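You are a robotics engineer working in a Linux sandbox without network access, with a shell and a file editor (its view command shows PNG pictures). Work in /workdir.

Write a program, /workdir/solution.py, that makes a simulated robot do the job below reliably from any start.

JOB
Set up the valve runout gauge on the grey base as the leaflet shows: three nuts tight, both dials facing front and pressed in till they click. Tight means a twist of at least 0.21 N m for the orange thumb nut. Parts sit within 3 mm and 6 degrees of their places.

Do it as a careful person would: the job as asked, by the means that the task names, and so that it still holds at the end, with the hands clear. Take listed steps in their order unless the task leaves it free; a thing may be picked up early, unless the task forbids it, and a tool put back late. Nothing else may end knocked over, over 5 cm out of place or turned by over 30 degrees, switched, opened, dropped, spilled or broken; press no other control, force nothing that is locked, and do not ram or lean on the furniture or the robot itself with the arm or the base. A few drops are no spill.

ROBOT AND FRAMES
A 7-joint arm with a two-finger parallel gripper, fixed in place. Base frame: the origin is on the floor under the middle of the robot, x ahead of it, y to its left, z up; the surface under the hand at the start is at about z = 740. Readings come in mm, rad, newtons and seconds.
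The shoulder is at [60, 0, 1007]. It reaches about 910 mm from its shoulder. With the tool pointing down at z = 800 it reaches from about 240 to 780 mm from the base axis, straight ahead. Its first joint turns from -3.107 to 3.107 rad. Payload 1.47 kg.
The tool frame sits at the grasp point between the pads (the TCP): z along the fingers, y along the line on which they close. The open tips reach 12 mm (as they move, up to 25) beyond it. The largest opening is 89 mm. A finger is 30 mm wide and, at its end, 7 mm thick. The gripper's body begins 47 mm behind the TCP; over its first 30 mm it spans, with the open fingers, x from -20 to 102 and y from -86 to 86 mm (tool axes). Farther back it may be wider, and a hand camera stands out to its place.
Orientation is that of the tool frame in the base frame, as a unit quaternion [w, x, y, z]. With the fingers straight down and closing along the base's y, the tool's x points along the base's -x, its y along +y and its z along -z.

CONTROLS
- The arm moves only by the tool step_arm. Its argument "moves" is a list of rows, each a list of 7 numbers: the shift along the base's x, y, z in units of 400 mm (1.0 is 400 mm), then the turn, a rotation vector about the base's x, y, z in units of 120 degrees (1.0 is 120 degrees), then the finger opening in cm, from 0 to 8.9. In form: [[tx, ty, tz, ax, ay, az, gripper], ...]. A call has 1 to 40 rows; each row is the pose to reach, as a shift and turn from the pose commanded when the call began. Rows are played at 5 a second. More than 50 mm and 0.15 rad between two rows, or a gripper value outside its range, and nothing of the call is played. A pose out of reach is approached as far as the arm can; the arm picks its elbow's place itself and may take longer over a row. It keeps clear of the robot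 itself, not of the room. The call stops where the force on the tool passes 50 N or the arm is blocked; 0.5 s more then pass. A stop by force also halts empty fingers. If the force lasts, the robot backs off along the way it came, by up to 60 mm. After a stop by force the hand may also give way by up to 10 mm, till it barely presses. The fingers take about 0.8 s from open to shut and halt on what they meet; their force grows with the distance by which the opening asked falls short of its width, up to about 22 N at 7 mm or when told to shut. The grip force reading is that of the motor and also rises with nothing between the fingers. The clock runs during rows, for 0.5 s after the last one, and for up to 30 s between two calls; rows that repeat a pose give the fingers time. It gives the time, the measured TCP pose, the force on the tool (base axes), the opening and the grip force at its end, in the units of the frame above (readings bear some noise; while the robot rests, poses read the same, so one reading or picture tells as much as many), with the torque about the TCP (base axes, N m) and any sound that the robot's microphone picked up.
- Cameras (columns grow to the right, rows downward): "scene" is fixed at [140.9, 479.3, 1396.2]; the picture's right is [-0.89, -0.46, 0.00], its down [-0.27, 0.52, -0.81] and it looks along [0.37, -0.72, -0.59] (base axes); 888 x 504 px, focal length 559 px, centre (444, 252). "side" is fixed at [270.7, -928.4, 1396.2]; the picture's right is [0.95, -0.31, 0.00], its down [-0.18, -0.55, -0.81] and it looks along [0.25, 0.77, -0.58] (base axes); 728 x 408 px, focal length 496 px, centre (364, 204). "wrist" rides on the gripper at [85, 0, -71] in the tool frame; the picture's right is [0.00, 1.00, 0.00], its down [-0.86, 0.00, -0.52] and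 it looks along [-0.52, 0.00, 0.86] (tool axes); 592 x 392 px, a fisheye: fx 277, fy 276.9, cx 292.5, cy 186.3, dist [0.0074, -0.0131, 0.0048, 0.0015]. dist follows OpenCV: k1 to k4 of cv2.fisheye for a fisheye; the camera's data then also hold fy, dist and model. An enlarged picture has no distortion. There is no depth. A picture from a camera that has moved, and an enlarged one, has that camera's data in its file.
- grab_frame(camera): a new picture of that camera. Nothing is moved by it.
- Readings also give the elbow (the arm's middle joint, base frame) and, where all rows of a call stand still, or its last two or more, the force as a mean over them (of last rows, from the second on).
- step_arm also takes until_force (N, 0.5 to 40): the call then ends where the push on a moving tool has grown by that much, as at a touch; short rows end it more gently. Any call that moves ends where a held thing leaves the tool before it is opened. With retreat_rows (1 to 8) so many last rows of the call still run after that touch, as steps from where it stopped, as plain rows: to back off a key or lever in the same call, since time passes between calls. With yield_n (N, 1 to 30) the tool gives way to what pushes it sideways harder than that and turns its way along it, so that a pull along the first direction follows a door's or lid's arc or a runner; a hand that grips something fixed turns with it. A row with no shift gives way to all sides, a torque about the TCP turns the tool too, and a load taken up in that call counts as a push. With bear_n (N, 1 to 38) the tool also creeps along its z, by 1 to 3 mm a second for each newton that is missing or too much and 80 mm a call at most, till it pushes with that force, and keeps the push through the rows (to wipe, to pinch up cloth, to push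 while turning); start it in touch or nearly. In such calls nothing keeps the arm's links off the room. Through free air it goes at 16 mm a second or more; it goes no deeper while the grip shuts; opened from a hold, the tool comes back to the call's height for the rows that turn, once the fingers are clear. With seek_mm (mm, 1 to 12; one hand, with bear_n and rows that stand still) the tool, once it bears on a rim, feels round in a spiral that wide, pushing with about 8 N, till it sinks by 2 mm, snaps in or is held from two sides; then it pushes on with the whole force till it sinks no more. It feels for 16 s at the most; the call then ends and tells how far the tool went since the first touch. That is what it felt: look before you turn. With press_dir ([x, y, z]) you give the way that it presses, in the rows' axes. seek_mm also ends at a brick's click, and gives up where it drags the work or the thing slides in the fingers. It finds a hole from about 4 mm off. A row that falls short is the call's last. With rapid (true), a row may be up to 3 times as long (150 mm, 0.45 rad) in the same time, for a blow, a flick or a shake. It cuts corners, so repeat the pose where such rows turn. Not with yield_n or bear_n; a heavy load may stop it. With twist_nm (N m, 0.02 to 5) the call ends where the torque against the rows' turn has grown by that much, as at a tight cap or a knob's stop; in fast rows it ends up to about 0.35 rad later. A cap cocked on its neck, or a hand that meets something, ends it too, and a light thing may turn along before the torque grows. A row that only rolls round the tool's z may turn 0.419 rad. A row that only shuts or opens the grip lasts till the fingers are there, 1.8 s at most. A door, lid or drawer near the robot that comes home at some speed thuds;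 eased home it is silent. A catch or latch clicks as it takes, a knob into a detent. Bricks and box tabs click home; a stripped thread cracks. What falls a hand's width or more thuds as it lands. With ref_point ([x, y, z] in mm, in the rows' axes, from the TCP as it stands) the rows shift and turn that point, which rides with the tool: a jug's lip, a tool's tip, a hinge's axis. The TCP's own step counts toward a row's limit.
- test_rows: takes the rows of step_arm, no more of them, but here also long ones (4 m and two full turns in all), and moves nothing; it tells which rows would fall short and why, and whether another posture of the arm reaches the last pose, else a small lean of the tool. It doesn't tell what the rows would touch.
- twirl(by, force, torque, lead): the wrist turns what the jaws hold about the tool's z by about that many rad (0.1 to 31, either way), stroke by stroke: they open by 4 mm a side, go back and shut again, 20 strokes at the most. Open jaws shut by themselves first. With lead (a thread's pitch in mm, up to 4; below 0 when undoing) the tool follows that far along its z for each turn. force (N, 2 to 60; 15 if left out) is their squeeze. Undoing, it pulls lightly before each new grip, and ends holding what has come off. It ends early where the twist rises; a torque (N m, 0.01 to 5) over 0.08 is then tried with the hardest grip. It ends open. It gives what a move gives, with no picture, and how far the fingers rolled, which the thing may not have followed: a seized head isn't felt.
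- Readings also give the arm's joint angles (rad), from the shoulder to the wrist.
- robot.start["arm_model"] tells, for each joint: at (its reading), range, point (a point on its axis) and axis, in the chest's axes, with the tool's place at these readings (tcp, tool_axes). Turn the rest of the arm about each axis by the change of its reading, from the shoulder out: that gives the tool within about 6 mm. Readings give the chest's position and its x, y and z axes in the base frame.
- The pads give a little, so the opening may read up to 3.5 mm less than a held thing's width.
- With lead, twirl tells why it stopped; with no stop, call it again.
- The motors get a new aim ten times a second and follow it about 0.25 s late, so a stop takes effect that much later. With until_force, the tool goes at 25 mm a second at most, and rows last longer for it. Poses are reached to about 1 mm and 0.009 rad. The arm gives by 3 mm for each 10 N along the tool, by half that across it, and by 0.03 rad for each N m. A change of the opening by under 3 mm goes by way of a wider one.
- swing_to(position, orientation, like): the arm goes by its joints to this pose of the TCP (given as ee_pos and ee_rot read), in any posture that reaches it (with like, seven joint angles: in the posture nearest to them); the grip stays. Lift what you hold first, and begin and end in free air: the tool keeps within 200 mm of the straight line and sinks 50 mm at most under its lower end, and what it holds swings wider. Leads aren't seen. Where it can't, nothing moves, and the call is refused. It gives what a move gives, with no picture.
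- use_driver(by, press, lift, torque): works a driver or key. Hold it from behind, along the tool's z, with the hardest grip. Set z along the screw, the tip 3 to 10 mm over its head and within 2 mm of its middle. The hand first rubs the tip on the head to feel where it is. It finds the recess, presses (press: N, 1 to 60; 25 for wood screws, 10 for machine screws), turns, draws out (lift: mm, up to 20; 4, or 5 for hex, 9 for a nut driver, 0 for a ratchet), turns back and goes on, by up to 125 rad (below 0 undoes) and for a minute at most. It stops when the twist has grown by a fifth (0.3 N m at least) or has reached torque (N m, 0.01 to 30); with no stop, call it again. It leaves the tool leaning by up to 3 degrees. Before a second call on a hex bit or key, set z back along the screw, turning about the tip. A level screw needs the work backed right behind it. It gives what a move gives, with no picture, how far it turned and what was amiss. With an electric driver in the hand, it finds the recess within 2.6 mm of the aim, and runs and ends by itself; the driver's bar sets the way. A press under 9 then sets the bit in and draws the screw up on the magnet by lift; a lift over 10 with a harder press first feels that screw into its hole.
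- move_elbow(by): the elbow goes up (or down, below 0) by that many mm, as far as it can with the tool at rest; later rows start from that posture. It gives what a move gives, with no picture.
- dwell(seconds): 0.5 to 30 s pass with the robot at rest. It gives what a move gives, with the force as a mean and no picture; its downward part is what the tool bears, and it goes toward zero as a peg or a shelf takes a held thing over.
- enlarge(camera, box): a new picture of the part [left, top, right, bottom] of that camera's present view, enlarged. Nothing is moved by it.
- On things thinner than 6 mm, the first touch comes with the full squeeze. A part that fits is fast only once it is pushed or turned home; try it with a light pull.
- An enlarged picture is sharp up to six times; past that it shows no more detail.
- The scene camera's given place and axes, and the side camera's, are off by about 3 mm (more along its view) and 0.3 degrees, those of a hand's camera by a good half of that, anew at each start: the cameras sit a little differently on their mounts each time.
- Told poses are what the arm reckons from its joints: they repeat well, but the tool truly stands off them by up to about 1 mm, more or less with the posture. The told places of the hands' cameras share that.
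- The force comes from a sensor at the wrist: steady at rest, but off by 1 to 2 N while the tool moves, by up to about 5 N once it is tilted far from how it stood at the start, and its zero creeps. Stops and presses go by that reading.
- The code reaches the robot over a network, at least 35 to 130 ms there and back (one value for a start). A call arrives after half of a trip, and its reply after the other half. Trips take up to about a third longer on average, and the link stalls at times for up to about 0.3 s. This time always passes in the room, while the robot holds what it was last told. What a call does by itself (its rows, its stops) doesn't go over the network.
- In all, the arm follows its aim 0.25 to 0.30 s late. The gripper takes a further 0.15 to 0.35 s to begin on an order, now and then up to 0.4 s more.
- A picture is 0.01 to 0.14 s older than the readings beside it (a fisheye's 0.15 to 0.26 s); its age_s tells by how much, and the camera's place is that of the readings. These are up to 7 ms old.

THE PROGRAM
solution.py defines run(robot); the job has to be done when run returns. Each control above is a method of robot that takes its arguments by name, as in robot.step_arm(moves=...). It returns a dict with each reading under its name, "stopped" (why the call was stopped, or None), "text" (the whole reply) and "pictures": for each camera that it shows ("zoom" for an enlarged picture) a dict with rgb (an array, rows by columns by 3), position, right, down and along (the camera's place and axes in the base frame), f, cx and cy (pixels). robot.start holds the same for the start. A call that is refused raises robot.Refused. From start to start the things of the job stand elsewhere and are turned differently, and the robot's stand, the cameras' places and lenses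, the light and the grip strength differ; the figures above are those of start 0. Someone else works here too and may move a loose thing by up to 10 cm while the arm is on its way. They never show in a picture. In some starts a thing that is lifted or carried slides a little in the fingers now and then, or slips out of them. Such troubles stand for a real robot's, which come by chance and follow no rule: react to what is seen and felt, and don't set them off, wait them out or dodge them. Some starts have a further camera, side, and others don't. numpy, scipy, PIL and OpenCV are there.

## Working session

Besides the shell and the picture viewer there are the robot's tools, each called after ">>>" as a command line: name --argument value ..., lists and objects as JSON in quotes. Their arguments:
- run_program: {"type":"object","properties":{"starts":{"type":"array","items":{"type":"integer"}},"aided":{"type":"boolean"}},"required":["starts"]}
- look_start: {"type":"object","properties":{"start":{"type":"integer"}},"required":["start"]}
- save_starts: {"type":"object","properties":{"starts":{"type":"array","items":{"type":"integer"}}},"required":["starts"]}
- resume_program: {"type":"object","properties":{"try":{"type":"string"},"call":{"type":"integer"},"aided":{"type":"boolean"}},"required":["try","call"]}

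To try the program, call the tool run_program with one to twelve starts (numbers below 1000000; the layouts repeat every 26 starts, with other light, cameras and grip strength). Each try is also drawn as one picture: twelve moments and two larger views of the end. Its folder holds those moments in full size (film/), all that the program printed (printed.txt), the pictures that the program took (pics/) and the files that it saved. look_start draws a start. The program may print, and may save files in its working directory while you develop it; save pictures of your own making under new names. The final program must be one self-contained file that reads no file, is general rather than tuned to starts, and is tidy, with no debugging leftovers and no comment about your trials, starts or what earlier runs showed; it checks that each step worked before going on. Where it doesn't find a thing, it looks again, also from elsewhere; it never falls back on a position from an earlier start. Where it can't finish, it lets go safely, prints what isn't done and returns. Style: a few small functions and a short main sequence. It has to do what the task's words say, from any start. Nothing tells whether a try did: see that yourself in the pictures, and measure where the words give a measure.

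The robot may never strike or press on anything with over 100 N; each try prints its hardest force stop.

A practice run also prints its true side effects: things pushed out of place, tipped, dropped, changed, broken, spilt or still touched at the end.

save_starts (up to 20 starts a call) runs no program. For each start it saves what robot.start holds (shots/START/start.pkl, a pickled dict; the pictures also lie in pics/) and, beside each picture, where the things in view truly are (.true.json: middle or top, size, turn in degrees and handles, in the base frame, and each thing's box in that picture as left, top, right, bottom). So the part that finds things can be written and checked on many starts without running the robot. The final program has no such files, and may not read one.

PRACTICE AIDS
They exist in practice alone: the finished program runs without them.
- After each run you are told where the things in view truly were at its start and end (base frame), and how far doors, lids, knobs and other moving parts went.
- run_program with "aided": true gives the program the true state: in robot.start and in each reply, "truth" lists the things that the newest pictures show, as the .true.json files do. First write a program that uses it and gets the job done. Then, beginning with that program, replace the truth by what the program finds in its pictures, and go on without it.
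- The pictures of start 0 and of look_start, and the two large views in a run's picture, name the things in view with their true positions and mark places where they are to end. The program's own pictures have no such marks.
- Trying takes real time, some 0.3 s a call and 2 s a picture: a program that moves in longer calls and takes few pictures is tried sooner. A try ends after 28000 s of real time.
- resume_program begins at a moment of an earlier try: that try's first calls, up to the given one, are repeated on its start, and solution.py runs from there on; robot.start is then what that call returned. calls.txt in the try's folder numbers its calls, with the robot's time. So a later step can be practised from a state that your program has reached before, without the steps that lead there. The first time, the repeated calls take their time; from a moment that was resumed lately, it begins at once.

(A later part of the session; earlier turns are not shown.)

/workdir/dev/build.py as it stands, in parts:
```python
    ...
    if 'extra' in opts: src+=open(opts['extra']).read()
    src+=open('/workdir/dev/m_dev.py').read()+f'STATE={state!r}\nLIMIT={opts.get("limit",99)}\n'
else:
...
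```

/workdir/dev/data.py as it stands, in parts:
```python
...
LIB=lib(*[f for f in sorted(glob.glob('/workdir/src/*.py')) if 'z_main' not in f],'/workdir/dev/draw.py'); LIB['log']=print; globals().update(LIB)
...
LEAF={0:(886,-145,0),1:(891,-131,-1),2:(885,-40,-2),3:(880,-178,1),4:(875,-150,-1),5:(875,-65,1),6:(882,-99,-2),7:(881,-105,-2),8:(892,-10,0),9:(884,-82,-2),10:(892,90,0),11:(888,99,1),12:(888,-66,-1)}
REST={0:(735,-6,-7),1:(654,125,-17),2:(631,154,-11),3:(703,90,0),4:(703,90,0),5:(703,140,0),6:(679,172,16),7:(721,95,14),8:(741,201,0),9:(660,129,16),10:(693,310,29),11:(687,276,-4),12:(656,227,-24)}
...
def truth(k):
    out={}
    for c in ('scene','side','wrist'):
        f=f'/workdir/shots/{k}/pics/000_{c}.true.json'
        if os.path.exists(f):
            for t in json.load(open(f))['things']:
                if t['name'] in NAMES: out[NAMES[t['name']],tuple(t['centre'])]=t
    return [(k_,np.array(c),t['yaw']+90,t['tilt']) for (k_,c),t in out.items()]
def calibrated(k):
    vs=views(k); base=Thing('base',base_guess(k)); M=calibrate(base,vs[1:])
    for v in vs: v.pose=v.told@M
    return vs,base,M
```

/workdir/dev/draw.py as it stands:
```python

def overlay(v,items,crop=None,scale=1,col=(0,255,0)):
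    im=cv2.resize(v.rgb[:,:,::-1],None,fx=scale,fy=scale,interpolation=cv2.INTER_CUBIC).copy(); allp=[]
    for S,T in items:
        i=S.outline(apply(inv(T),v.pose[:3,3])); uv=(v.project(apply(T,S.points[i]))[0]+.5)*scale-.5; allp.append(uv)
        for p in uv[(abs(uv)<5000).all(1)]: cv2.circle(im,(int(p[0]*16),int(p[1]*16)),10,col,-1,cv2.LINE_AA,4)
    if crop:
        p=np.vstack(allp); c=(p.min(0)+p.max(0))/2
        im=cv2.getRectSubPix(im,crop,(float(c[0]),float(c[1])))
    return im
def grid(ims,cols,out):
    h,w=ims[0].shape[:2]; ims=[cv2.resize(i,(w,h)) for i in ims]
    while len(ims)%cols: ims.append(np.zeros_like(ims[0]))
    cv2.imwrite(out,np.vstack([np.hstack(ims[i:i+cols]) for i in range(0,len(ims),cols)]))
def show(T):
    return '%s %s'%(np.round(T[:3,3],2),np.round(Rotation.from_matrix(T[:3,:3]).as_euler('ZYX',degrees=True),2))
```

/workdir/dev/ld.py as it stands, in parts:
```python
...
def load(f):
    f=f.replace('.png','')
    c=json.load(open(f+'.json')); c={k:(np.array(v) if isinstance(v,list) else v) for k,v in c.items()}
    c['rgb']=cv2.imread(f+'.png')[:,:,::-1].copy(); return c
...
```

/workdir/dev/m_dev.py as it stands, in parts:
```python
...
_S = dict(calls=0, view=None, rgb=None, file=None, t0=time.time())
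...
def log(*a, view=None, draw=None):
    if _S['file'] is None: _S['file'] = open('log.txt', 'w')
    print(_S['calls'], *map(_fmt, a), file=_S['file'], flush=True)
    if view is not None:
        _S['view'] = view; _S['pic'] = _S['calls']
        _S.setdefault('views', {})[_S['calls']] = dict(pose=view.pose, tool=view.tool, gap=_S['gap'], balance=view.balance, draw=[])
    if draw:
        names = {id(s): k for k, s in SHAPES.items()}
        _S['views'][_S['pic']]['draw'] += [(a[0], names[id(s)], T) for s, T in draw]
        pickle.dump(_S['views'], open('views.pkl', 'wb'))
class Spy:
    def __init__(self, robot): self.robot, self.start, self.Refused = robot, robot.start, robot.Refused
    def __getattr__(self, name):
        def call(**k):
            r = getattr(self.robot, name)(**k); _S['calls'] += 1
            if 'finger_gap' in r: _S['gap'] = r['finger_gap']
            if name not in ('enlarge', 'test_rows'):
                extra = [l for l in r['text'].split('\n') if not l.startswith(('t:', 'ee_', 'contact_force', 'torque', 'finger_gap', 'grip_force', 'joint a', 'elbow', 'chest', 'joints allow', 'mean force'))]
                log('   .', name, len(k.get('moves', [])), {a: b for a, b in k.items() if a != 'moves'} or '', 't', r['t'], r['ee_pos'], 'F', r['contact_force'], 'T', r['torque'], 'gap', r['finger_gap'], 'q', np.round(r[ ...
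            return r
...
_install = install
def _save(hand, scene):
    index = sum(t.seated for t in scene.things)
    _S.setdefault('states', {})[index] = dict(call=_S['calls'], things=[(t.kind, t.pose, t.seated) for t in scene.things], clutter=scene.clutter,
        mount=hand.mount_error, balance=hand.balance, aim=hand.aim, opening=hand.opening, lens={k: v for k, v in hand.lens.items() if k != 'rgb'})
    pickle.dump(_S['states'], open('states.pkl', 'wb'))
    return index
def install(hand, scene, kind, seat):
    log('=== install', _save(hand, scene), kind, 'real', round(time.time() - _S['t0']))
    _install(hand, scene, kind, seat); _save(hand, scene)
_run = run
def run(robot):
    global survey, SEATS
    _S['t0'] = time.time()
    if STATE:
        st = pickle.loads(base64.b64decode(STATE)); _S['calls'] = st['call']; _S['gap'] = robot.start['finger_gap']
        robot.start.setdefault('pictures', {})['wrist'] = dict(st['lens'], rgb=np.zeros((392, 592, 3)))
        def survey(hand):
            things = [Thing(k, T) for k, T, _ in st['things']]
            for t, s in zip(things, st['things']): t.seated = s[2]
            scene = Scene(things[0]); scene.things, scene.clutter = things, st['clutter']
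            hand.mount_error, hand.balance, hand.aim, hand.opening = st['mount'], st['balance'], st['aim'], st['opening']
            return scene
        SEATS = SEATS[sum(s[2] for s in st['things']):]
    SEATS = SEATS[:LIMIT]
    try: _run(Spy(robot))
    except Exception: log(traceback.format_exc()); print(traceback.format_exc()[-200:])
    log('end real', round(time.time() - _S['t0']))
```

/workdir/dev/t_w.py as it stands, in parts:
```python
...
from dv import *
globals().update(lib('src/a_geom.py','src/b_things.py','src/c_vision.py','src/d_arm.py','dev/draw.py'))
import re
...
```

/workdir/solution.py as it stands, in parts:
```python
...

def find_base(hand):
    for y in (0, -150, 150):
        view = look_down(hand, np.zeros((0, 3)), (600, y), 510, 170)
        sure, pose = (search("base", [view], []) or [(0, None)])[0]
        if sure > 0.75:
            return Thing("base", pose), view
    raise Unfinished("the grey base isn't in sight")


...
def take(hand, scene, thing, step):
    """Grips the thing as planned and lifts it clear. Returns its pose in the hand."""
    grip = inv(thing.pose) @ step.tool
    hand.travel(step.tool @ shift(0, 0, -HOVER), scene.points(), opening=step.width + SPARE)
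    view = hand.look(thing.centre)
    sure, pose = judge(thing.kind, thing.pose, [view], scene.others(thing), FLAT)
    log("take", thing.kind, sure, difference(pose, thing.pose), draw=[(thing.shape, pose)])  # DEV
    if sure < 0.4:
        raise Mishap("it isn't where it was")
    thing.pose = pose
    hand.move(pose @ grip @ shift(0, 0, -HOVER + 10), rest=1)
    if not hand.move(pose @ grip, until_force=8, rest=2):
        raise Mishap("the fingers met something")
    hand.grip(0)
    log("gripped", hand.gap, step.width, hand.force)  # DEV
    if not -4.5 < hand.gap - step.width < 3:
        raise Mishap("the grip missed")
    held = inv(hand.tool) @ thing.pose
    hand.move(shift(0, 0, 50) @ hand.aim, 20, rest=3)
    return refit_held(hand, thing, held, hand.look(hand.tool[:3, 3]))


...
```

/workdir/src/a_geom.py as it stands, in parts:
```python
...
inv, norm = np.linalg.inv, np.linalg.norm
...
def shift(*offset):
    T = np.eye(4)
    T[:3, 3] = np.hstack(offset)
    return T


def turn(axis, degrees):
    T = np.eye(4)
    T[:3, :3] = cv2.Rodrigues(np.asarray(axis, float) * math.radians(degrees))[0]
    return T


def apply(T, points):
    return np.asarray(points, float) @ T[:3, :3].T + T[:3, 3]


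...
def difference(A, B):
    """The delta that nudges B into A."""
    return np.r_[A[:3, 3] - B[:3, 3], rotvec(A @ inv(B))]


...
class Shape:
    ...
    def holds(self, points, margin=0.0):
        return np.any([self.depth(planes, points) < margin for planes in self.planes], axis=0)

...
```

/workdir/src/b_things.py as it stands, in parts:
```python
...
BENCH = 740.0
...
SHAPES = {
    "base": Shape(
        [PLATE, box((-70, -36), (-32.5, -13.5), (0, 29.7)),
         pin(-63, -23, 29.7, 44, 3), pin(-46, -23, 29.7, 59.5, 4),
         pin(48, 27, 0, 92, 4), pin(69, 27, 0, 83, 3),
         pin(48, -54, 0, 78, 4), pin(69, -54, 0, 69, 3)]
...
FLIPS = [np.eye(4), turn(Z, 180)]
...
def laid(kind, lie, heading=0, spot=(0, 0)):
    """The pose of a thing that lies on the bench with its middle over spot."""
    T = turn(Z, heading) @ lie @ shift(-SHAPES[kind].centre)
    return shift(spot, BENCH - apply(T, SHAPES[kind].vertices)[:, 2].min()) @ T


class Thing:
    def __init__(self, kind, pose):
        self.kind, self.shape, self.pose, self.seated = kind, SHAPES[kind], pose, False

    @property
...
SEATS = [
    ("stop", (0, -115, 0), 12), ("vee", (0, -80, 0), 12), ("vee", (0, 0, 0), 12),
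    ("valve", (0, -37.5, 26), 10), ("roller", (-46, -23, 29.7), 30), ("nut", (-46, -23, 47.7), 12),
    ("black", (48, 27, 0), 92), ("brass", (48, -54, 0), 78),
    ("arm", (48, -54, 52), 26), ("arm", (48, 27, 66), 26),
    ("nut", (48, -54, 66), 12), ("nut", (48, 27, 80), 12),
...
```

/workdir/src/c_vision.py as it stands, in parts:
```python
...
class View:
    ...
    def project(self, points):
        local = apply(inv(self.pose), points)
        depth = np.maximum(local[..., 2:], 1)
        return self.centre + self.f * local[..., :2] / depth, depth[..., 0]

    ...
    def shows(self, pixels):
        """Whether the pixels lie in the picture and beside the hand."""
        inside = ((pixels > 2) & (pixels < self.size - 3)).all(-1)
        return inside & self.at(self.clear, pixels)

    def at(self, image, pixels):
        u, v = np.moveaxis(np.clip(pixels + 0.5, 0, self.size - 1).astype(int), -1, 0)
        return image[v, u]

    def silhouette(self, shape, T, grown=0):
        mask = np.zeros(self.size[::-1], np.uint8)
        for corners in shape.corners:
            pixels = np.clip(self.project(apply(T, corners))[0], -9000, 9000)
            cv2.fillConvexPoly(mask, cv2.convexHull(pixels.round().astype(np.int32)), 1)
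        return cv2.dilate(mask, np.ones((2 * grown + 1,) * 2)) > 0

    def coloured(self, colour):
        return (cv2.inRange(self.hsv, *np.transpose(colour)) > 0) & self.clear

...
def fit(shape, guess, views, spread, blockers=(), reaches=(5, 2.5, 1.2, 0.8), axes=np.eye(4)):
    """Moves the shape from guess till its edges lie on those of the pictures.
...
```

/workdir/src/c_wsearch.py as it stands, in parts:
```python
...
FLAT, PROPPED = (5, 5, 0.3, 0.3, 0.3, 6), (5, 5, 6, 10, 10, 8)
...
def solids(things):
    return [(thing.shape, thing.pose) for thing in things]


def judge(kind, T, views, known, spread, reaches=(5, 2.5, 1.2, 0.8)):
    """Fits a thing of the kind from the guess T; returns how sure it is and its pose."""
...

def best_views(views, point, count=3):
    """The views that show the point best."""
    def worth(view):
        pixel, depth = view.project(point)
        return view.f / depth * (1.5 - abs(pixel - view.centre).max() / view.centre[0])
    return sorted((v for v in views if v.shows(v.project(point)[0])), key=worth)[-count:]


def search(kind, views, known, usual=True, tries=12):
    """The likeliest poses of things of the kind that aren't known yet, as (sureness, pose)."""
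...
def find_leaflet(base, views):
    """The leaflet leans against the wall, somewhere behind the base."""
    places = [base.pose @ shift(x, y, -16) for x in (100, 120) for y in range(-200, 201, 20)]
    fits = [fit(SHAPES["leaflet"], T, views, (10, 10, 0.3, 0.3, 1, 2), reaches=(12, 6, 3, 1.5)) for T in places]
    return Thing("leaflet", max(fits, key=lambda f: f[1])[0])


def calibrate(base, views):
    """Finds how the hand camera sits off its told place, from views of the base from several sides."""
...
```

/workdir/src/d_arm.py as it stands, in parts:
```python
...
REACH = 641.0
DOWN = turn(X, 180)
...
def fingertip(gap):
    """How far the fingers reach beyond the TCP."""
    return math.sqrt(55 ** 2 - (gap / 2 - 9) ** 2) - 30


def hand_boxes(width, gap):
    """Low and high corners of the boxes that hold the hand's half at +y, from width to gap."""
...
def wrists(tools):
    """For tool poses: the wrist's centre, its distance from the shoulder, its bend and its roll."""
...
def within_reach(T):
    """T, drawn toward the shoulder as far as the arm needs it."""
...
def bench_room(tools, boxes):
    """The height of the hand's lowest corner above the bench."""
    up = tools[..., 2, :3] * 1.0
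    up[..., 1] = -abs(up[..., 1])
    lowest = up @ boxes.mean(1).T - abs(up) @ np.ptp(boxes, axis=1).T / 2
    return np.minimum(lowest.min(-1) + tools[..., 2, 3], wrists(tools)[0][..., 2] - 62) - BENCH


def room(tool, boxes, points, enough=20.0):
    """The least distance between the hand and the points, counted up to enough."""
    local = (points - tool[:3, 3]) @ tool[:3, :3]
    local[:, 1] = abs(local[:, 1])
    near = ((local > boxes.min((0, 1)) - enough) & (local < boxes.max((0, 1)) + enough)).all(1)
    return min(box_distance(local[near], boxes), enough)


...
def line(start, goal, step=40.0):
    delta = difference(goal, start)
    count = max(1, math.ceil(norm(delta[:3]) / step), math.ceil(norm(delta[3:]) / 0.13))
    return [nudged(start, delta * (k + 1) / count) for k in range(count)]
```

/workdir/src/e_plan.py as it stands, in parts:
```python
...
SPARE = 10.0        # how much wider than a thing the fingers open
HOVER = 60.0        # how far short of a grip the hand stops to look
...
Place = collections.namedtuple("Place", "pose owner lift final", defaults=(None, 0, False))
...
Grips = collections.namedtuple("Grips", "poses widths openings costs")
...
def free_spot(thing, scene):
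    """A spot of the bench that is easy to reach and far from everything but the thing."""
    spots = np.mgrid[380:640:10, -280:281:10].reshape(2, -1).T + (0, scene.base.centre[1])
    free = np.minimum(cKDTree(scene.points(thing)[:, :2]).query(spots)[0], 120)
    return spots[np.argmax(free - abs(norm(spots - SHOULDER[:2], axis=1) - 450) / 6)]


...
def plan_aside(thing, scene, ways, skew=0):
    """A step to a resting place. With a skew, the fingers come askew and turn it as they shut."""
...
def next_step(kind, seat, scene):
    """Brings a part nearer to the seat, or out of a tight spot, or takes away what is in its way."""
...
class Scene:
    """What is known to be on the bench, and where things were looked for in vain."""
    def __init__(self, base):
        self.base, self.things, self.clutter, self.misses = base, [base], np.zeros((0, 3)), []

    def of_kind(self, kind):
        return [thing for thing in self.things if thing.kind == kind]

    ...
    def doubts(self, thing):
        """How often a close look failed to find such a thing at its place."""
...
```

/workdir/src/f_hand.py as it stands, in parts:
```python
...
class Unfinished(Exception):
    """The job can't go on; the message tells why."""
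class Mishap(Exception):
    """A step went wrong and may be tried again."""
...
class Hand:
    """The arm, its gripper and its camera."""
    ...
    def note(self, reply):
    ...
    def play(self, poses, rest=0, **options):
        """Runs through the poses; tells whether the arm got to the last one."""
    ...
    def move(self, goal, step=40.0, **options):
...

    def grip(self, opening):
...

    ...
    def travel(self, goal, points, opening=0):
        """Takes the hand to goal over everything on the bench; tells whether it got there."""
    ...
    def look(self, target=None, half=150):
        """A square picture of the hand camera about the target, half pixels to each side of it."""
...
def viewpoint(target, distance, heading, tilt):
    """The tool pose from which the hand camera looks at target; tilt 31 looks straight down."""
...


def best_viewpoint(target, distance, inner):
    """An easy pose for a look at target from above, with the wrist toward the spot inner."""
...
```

```bash
cd /workdir && cat > src/g_survey.py <<'E'


# ---------------------------------------------------------------- surveying the bench

COUNTS = dict(holder=1, rest=1, vee=2, stop=1, arm=2, nut=3, roller=1, brass=1, dial=2, black=1, valve=1)
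BARE, TAPE = ((33, 80), (0.11, 0.34), (0.3, 9)), ((38, 56), (0.3, 1), (0.62, 9))
# Two rounds of spots to look at: x, and y from the base's middle.
ROUNDS = [[(460, -300), (700, -300), (720, -100), (460, -100), (460, 100), (720, 100), (700, 300), (460, 300)],
          [(380, 200), (590, 300), (780, 200), (590, 0), (380, 0), (380, -200), (590, -300), (780, -200)]]


def find_base(hand):
    """Finds the base and the leaflet behind it, and how the hand camera truly sits."""
    for y in (0, -150, 150):
        hand.travel(best_viewpoint((600, y, BENCH), 510, (300, y)), np.zeros((0, 3)), 89)
        views = [hand.look(half=170)]
        sure, pose = (search("base", views, []) or [(0, None)])[0]
        if sure > 0.75:
            break
    else:
        raise Unfinished("the grey base isn't in sight")
    base = Thing("base", pose)
    for heading in (100, 0, -100):
        hand.travel(within_reach(viewpoint(apply(pose, (5, -30, 30)), 260, heading, 10)), base.skin, 89)
        views.append(hand.look())
    hand.mount_error = calibrate(base, views)
    log("base", base.pose, "mount", hand.mount_error)  # DEV
    for view in views:
        view.pose = view.told @ hand.mount_error
    scene = Scene(base)
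    scene.things.append(find_leaflet(base, views))
    log("leaflet", scene.things[-1].pose)  # DEV
    return scene


def candidates(kind, scene, views, usual, hints):
    """Things of the kind that the views may show, the surest first. hints are likely poses."""
    hints = [thing.pose for thing in hints if thing.kind == kind]
    for rest in scene.of_kind("rest") if kind == "valve" else ():
        hints += [rest.pose @ flip @ shift(0, y, 25) for flip in FLIPS for y in (-5, 0, 5)]
    near = lambda T: best_views(views, apply(T, SHAPES[kind].centre))
    found = [judge(kind, T, near(T), scene.things, FLAT) for T in hints]
    if sum(sure > 0.93 for sure, _ in found) < COUNTS[kind] - len(scene.of_kind(kind)) or kind == "valve":
        found += search(kind, views, scene.things, usual)
    found.sort(key=lambda f: -f[0])
    if kind == "dial" or not usual:
        found[:5] = [propped(kind, sure, T, near(T), scene.things) for sure, T in found[:5]]
    things = [(sure, Thing(kind, T)) for sure, T in found]
    return sorted(((sure - 0.15 * scene.doubts(thing), thing) for sure, thing in things), key=lambda f: -f[0])


def add_missing(scene, views, usual, hints, least):
    """Adds to the scene what it lacks and the views show."""
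    for kind, count in COUNTS.items():
        if len(scene.of_kind(kind)) < count:
            for sure, thing in candidates(kind, scene, views, usual, hints):
                apart = all(not other.shape.holds(apply(inv(other.pose), thing.skin), 1).mean() > 0.15
                            and norm(other.centre - thing.centre) > 12 for other in scene.of_kind(kind))
                log("cand" if not (sure > least and apart and len(scene.of_kind(kind)) < count) else "found", kind, sure, thing.pose) if apart and sure > 0.5 else 0  # DEV
                if sure > least and apart and len(scene.of_kind(kind)) < count:
                    scene.things.append(thing)


def find_clutter(scene, views):
    """Points that fill whatever else stands on the bench: no view shows bare bench behind them."""
    middle = scene.base.centre[1]
    cells = np.mgrid[310:930:7, middle - 520:middle + 520:7, BENCH + 5:BENCH + 110:8].transpose(1, 2, 3, 0)
    free, strange = np.zeros((2, *cells.shape[:3]), bool)
    for view in views:
        pixels = view.project(cells)[0]
        shown, bare = view.shows(pixels), view.coloured(BARE) | view.coloured(TAPE)
        bare = cv2.morphologyEx(bare.astype(np.uint8), cv2.MORPH_OPEN, np.ones((5, 5))) > 0
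        known = np.any([view.silhouette(thing.shape, thing.pose, 4) for thing in scene.things], axis=0)
        free |= shown & view.at(bare, pixels)
        strange |= shown & ~view.at(bare | known, pixels)
    filled = strange & ~free
    filled[..., 0] = cv2.morphologyEx(filled[..., 0].astype(np.uint8), cv2.MORPH_OPEN, np.ones((2, 2)))
    points = cells[np.logical_and.accumulate(filled, axis=2)]
    return points[cKDTree(scene.points()[:, :2]).query(points[:, :2])[0] > 9]


def survey(hand, scene):
    """Finds all loose things anew; looks from further places if some are missing."""
    points, middle, views = scene.points(), scene.base.centre[1], []
    loose = [thing for thing in scene.things if thing.kind in COUNTS and not thing.seated]
    scene.things, scene.clutter = scene.others(*loose), np.zeros((0, 3))
    for spots, usual, least in zip(ROUNDS, (True, False), (0.8, 0.55)):
        for x, y in spots:
            hand.travel(best_viewpoint((x, middle + y, BENCH), 370, (500, middle)), points, 89)
            views.append(hand.look())
        add_missing(scene, views, usual, loose, least)
        if all(len(scene.of_kind(kind)) == count for kind, count in COUNTS.items()):
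            break
    scene.clutter = find_clutter(scene, views)
    log("clutter", len(scene.clutter))  # DEV
E
python3 - <<'E'
p='src/c_wsearch.py'; s=open(p).read()
s=s.replace('''def best_views(''','''def propped(kind, sure, T, views, known):
    """Tries whether a thing that fits poorly lying flat is propped up on something."""
    shape, tries = SHAPES[kind], [(sure + 0.05, T)]
    for x, y in ((0, 0), (1, 0), (-1, 0), (0, 1), (0, -1)) if 0.3 < sure < 0.9 else ():
        centre = apply(T, shape.centre)
        tilted = shift(centre) @ turn(T[:3, :3] @ np.roll((x, y, 0), abs(T[2, :3]).argmax() + 1), 14) @ shift(-centre) @ T
        lifted = shift(0, 0, max(0, BENCH - apply(tilted, shape.vertices)[:, 2].min())) @ tilted
        tries.append(judge(kind, lifted, views, known, PROPPED))
    best, T = max(tries, key=lambda f: f[0])
    return max(sure, best - 0.05), T


def best_views(''')
open(p,'w').write(s)
E
cat > src/h_work.py <<'E'


# ---------------------------------------------------------------- taking and setting parts

THREAD, PITCH, TIGHT = 8.0, 1.25, 0.32      # a nut's way on its thread (mm), per turn, and N m


def best_fit(shape, guesses, view, spread, blockers=(), axes=np.eye(4)):
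    """The best of the fits from several guesses; the first is the likeliest."""
    fits = [fit(shape, guess, [view], spread, blockers, axes=axes) for guess in guesses]
    away = lambda T: norm(apply(T, shape.vertices) - apply(guesses[0], shape.vertices), axis=1).mean()
    return max(fits, key=lambda f: f[1] - 0.006 * away(f[0]))


def confirm(hand, scene, thing):
    """Looks closely at a loose thing and corrects its pose."""
    view, others = hand.look(thing.centre), scene.others(thing)
    guesses = [shift(x, y, 0) @ thing.pose for x, y in itertools.product((0, -7, 7), repeat=2)]
    pose = best_fit(thing.shape, guesses, view, (4, 4, 0.7, 1, 1, 5), solids(others))[0]
    sure = judge(thing.kind, pose, [view], others, (1,) * 6, (0.8,))[0]
    log("confirm", thing.kind, sure, difference(pose, thing.pose), draw=[(thing.shape, pose)])  # DEV
    if sure < max(0.5, (0.6 if thing.shape.glint else 0.75) - 0.12 * scene.doubts(thing)):
        scene.misses.append(thing)
        raise Mishap("it isn't where it was seen")
    thing.pose = pose


def find_in_hand(hand, view):
    """Corrects the pose of the load, which may have slid or turned between the pads."""
    thing, held = hand.load[:2]
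    pads = shift(0, 0, fingertip(hand.gap) - 8)
    guesses = [hand.tool @ shift(x, 0, z) @ pads @ turn(Y, angle) @ inv(pads) @ held
               for x, z, angle in itertools.product((0, -7, 7), (0, -7, 7), (0, -14, 14))]
    twist = 3 if thing.kind == "dial" else 0.4
    thing.pose, share = best_fit(thing.shape, guesses, view, (3, 0.2, 2, twist, 4, twist), axes=hand.tool)
    hand.load = hand.load._replace(pose=inv(hand.tool) @ thing.pose)
    log("held", share, difference(hand.load.pose, held), draw=[(thing.shape, thing.pose)])  # DEV
    if share < 0.4:
        raise Mishap("it doesn't sit in the fingers as it should")


def take(hand, scene, step):
    """Grips a thing as planned and lifts it, unless it has moved so that a new plan is due."""
    thing, planned, back = step.thing, step.thing.pose, shift(0, 0, -HOVER)
    if not hand.travel(step.tool @ back, scene.points(), step.opening):
        raise Mishap("the hand didn't get to it")
    confirm(hand, scene, thing)
    tool = thing.pose @ inv(planned) @ step.tool
    if norm((tool - step.tool)[:3, 3]) > 4:
        return
    if hand.play(line(hand.tool, tool @ shift(0, 0, 10 - HOVER)) + line(tool @ shift(0, 0, 10 - HOVER), tool, 5), rest=1, until_force=6):
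        hand.grip(0)
    log("gripped", hand.gap, step.width, hand.force, difference(hand.tool, tool))  # DEV
    if hand.opening or not -3.5 < hand.gap - step.width < 2.5:
        hand.grip(step.opening)
        hand.move(tool @ back)
        raise Mishap("the grip missed")
    hand.load = Load(thing, inv(hand.tool) @ tool @ step.held, step.width)
    hand.move(within_reach(shift(0, 0, max(45, thing.lift + 10)) @ hand.tool), 15, rest=3)
    find_in_hand(hand, hand.look(hand.tool[:3, 3]))


def line_up(hand, scene, place):
    """Brings the load over the place and sees both. Returns the pose that the load is to take."""
    thing, owner = hand.load.thing, place.owner
    tool, points = place.pose @ inv(hand.load.pose), scene.points(thing)
    if not hand.travel(within_reach(shift(0, 0, place.lift + 12) @ tool), points):
        raise Mishap("the hand didn't get to its place")
    view = hand.look(place.pose[:3, 3] + place.lift * Z)
    find_in_hand(hand, view)
    target = place.pose
    if owner:
        blockers = solids(scene.others(owner))
        seen, share = fit(owner.shape, owner.pose, [view], (1.5, 1.5, 1, 0.1, 0.1, 2), blockers)
        log("owner", share, difference(seen, owner.pose), draw=[(owner.shape, seen)])  # DEV
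        if 0 < share < 0.45:
            raise Mishap("its place isn't as it was seen")
        mouth = target[:3, 3] + (place.lift - (61 if thing.kind == "dial" else 0)) * Z
        target = shift(apply(seen @ inv(owner.pose), mouth) - mouth) @ target
    tool, boxes = target @ inv(hand.load.pose), hand_boxes(hand.gap, hand.gap)
    if min(room(tool, boxes, points), bench_room(tool, boxes) + 1) < 0.1 or wrists(tool)[1] > REACH + 6:
        raise Mishap("it has slid too far in the fingers")
    return target


def lower(hand, seated, lift, force):
    """Lowers the tool toward the pose seated while it makes headway; returns the height left."""
    heights = np.r_[np.arange(lift + 2, max(lift - 6, 4), -1.5), np.arange(lift - 6, 4, -5), np.arange(4, -4, -1.5)]
    free, left = hand.force, hand.tool[2, 3] - seated[2, 3]
    for _ in range(6):
        before = left
        hand.play([shift(0, 0, h) @ seated for h in heights[heights < left]], until_force=force)
        left = hand.tool[2, 3] - seated[2, 3]
        log("lowered", difference(hand.tool, seated), hand.force - free)  # DEV
        if left < 1.5 or before - left < 0.7:
            break
        seated = shift((hand.tool - seated)[:2, 3] + 0.15 * (hand.force - free)[:2], 0) @ seated
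    return left


def slide_in(hand, target, lift):
    """Sets the load down at target, feeling for the way in if it stands on a rim."""
    seated, nut = target @ inv(hand.load.pose), hand.load.thing.kind == "nut"
    hand.move(shift(0, 0, lift + 5) @ seated, rest=2)
    left = lower(hand, seated, lift, 7 if lift and not nut else 3)
    if left > max(2.2, lift - 6) and lift:
        hand.play([], rest=2, bear_n=8, seek_mm=3, press_dir=[0, 0, -1])
        log("sought", difference(hand.tool, seated), hand.force)  # DEV
        left = lower(hand, shift((hand.tool - seated)[:2, 3], 0) @ seated, lift, 7)
    return left


def resists(hand):
    """Whether the load holds against a light pull."""
    start = hand.tool
    hand.move(shift(0, 0, 4) @ start, 0.8, until_force=3)
    fast = bool(hand.reply["stopped"])
    hand.move(start, 1)
    return fast


def screw_on(hand):
    """Starts the held nut on its thread by a turn under a light push, then twirls it tight."""
    axis = shift((hand.tool @ hand.load.pose)[:3, 3])
    spun = lambda start, degrees: [axis @ turn(-Z, a) @ inv(axis) @ start
                                   for a in np.linspace(0, degrees, 2 + int(abs(degrees) / 7.5))[1:]]
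    hand.play(spun(hand.tool, min(0, -60 - math.degrees(hand.joints[6]))))
    hand.play(spun(hand.tool, 200), bear_n=3)
    if not resists(hand):
        raise Mishap("the thread didn't catch")
    axis = (hand.tool @ hand.load.pose)[:2, 3]
    hand.grip(38)
    roll = math.degrees(math.atan2(hand.tool[1, 0], hand.tool[0, 0]))
    hand.move(shift(axis, hand.tool[2, 3]) @ turn(Z, roll) @ DOWN, rest=1)
    for _ in range(6):
        hand.note(hand.robot.twirl(by=31, force=15, torque=TIGHT, lead=PITCH))
        if hand.reply["stopped"]:
            break
    if "torque asked" not in (hand.reply["stopped"] or ""):
        raise Mishap("the nut didn't come tight")


def press_home(hand, target):
    """Presses the held dial into its collet till it clicks."""
    for force in (15, 28):
        if not hand.clicked:
            hand.move(shift(0, 0, target[2, 3] - (hand.tool @ hand.load.pose)[2, 3] - 9) @ hand.tool, 1.5, until_force=force)
            log("pressed", difference(hand.tool @ hand.load.pose, target))  # DEV
    return hand.clicked or resists(hand)


def inspect(hand, scene, thing, target):
    """Looks where the thing has come to rest; tells whether that is at target."""
    view = hand.look(apply(target, thing.shape.centre))
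    guesses = [shift(0, 0, height) @ target for height in (0, 4, 8, 12)]
    thing.pose, share = best_fit(thing.shape, guesses, view, (1.5, 1.5, 3, 3, 3, 4), solids(scene.others(thing)))
    miss = difference(thing.pose, target)
    log("inspect", share, miss, draw=[(thing.shape, thing.pose)])  # DEV
    if share < 0.5:
        raise Mishap("it isn't where it was put")
    return norm(miss[:3]) < 2.7 and norm(miss[3:]) < math.radians(6)


def put(hand, scene, place):
    """Sets the load in its place, makes it fast if it is a nut or a dial, and lets go."""
    thing, width = hand.load.thing, hand.load.width
    fastened = place.final and thing.kind in ("nut", "dial")
    short = THREAD if fastened and thing.kind == "nut" else 0
    hand.clicked = False
    for _ in range(3):
        target = line_up(hand, scene, place)
        left = slide_in(hand, shift(0, 0, short) @ target, place.lift - short)
        if left < max(2.2, place.lift - 28):
            break
        hand.move(shift(0, 0, place.lift + 8 - left - short) @ hand.tool, 10)
    else:
        scene.clutter = np.vstack([scene.clutter, apply(target, thing.shape.skin)[:0 if place.owner else None]])
        raise Mishap("it doesn't go in")
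    home = True
    if short:
        screw_on(hand)
    elif fastened:
        home = press_home(hand, target)
    hand.grip(min(width + SPARE, 89))
    hand.move(hand.tool @ shift(0, 0, -HOVER), 20, rest=4)
    thing.pose, thing.lift = target, place.lift
    if inspect(hand, scene, thing, target) and home and place.final:
        thing.pose, thing.seated = place.pose, True


def set_down(hand, scene):
    """Sets the load down on the free bench, in the grip it has."""
    thing, held, width = hand.load
    thing.pose = hand.tool @ held
    step = plan_aside(thing, scene, Grips(inv(held)[None], *np.array([[width], [min(width + SPARE, 89)], [0]])))
    pose = step.place.pose if step and not step.place.owner else laid(thing.kind, thing.pose * (1, 1, 1, 0) + np.diag((0, 0, 0, 1)), 0, free_spot(thing, scene))
    tool = pose @ inv(held)
    hand.travel(shift(0, 0, 25) @ tool, scene.points(thing))
    hand.move(shift(0, 0, -5) @ tool, 2, until_force=4)
    hand.grip(min(width + SPARE, 89))
    hand.move(hand.tool @ shift(0, 0, -HOVER), 20)
    thing.pose = pose


def install(hand, scene, kind, place, lift):
    """Brings one part of the kind into its seat, whatever befalls it on the way."""
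    seat = Place(scene.base.pose @ shift(place), scene.base, lift, True)
    if kind == "dial":
        seat = seat._replace(owner=min(scene.of_kind("arm"), key=lambda arm: norm(arm.centre - seat.pose[:3, 3])))
    trouble = "it isn't on the bench"
    for _ in range(12):
        try:
            if hand.load:
                set_down(hand, scene)
            if scene.stale:
                survey(hand, scene)
            scene.stale = True
            if all(thing.seated for thing in scene.of_kind(kind)):
                raise Mishap("it isn't on the bench")
            step = next_step(kind, seat, scene)
            take(hand, scene, step)
            if hand.load:
                put(hand, scene, step.place)
            scene.stale = False
            if step.thing.seated:
                return
        except Mishap as mishap:
            trouble = str(mishap)
            log("MISHAP", trouble)  # DEV
    raise Unfinished(trouble)
E
cat > src/z_main.py <<'E'


def run(robot):
    hand, scene, todo = Hand(robot), None, list(SEATS)
    try:
        scene = find_base(hand)
        while todo:
            install(hand, scene, *todo[0])
            todo.pop(0)
    except Unfinished as reason:
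        print(f"Not fitted: {', '.join(seat[0] for seat in todo)} ({reason}).")
        with contextlib.suppress(Mishap):
            if hand.load:
                set_down(hand, scene)
    hand.move(within_reach(shift(0, 0, 100) @ hand.tool))
E
python3 - <<'E'
p='src/b_things.py'; s=open(p).read()
s=s.replace('''        self.kind, self.shape, self.pose, self.seated = kind, SHAPES[kind], pose, False
''','''        self.kind, self.shape, self.pose = kind, SHAPES[kind], pose
        self.seated, self.lift = False, 0
''')
open(p,'w').write(s)
p='src/e_plan.py'; s=open(p).read()
s=s.replace('''np.zeros((0, 3)), []

''','''np.zeros((0, 3)), []
        self.stale = True

''')
open(p,'w').write(s)
p='dev/m_dev.py'; s=open(p).read()
s=s.replace("aim=hand.aim, ","stale=scene.stale, ").replace("def install(hand, scene, kind, seat):","def install(hand, scene, kind, *seat):").replace("_install(hand, scene, kind, seat)","_install(hand, scene, kind, *seat)")
s=s.replace("global survey, SEATS","global find_base, SEATS").replace("def survey(hand):","def find_base(hand):").replace("hand.aim, hand.opening = st['mount'], st['balance'], st['aim'], st['opening']","hand.opening, scene.stale = st['mount'], st['balance'], st['opening'], st.get('stale', False)")
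s=s.replace("""                log('   .', name,""","""                extra = [l.split('; the commanded')[0].replace('the force on the tool changed by as much as was asked', 'FORCE') for l in extra]
                log('   .', name,""")
s=s.replace("        pickle.dump(_S['views'], open('views.pkl', 'wb'))\n","    if draw or view is not None: pickle.dump(_S['views'], open('views.pkl', 'wb'))\n")
open(p,'w').write(s)
E
cat > dev/t_survey.py <<'E'
from data import *
for k in map(int,sys.argv[1:]):
    vs,base,M=calibrated(k); t0=time.time(); scene=Scene(base); out=[]
    scene.things.append(find_leaflet(base,vs[:1]+vs[7:])); tr=truth(k)
    def log(w,kind,sure,T):
        th=Thing(kind,T); ref=[c for kk,c,_,_ in tr if kk==kind]+([np.r_[REST[k][:2],753]] if kind=='rest' else [])
        e=min([norm((c-th.centre)[:2]) for c in ref] or [-1]); bad=e>4
        if w=='found' and (sure<0.88 or bad) or w=='cand' and sure>0.66: out.append(f"{'' if w=='found' else '('}{kind} {sure:.2f}{f' E{e:.0f}' if bad else ''}{'' if w=='found' else ')'}")
    LIB['log']=log
    add_missing(scene,vs[1:7],True,[],0.8); t1=time.time(); out.append('||')
    add_missing(scene,vs[1:],False,[],0.55)
    print(k,'leaf',(scene.things[1].centre[:2]-LEAF[k][:2]).round(),len(scene.things),' '.join(out),round(t1-t0),round(time.time()-t1),flush=True)
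E
cd dev; (python3 t_survey.py 0 1 2 3 4 5 6 & python3 t_survey.py 7 8 9 10 11 12; wait)
```

```text
7 leaf [-17.   1.] 18 rest 0.83 E11 (stop 0.73 E431) (brass 0.69 E545) dial 0.81 valve 0.81 || 11 0
0 leaf [-18.   1.] 18 valve 0.82 || 12 0
8 leaf [-19.   1.] 18 (holder 0.70) (holder 0.70) rest 0.85 E8 vee 0.84 dial 0.85 (black 0.79 E546) || 13 0
1 leaf [-21.   5.] 18 rest 0.87 (rest 0.67 E719) || valve 0.70 11 10
9 leaf [-21.   0.] 18 (rest 0.78 E10) (rest 0.75 E10) (rest 0.74 E9) (rest 0.73 E16) (black 0.86 E718) valve 0.84 E4 || rest 0.82 E6 (nut 0.69 E687) 13 3
2 leaf [-22.   2.] 18 (rest 0.76) (rest 0.71 E12) (rest 0.67 E688) (valve 0.68) || rest 0.77 (rest 0.67 E688) valve 0.73 14 14
10 leaf [ -22. -107.] 18 (valve 0.80) (valve 0.79) (valve 0.77) (valve 0.67 E5) || valve 0.76 13 11
3 leaf [ -21. -110.] 17 (nut 0.76 E303) (valve 0.74) (valve 0.68 E6) || 16 11
11 leaf [-24.  -1.] 18 (vee 0.85 E359) (dial 0.76 E31) (dial 0.76 E28) (dial 0.75 E32) (dial 0.75 E30) (dial 0.72 E5) (dial 0.66 E14) valve 0.85 || dial 0.84 14 29
4 leaf [-18.  -6.] 17 (valve 0.70) || 12 10
5 leaf [-17.  -6.] 18 (holder 0.71) (vee 0.85 E244) || 13 0
6 leaf [-21.   7.] 18 (holder 0.67) (rest 0.79 E11) (rest 0.79 E9) (rest 0.78 E9) (rest 0.72 E18) (rest 0.71 E17) (brass 0.67 E446) (black 0.85 E388) || rest 0.84 E8 12 2
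12 leaf [-22.   1.] 18 rest 0.82 valve 0.83 || dial 0.72 E23 14 26
```

```bash
cd /workdir/dev; grep -n 'take valve\|held\|check' ../runs/010_start0/log.txt | sed -n '10,16p'; python3 shown.py 010_start4 70 75 77 85 92 98 
```

```text
116:67 check 0.98 [-0.90 -0.19 -0.51 | 0.02 0.01 0.26]
121:69 take valve 0.89 [-0.75 0.88 0.04 | 0.06 -0.01 -0.00]
128:74 held 0.85 [-0.18 0.10 1.04 | -0.00 -2.88 0.10]
131:76 held 0.77 [0.75 -0.02 -0.06 | 0.00 -0.73 -0.04]
141:82 check 0.88 [-0.02 0.36 -1.06 | 0.94 0.02 0.12]
153:89 held 0.91 [0.25 -0.43 -0.19 | -0.47 0.45 -0.56]
156:91 held 0.89 [0.26 -0.02 -0.45 | -0.04 0.80 0.07]
```

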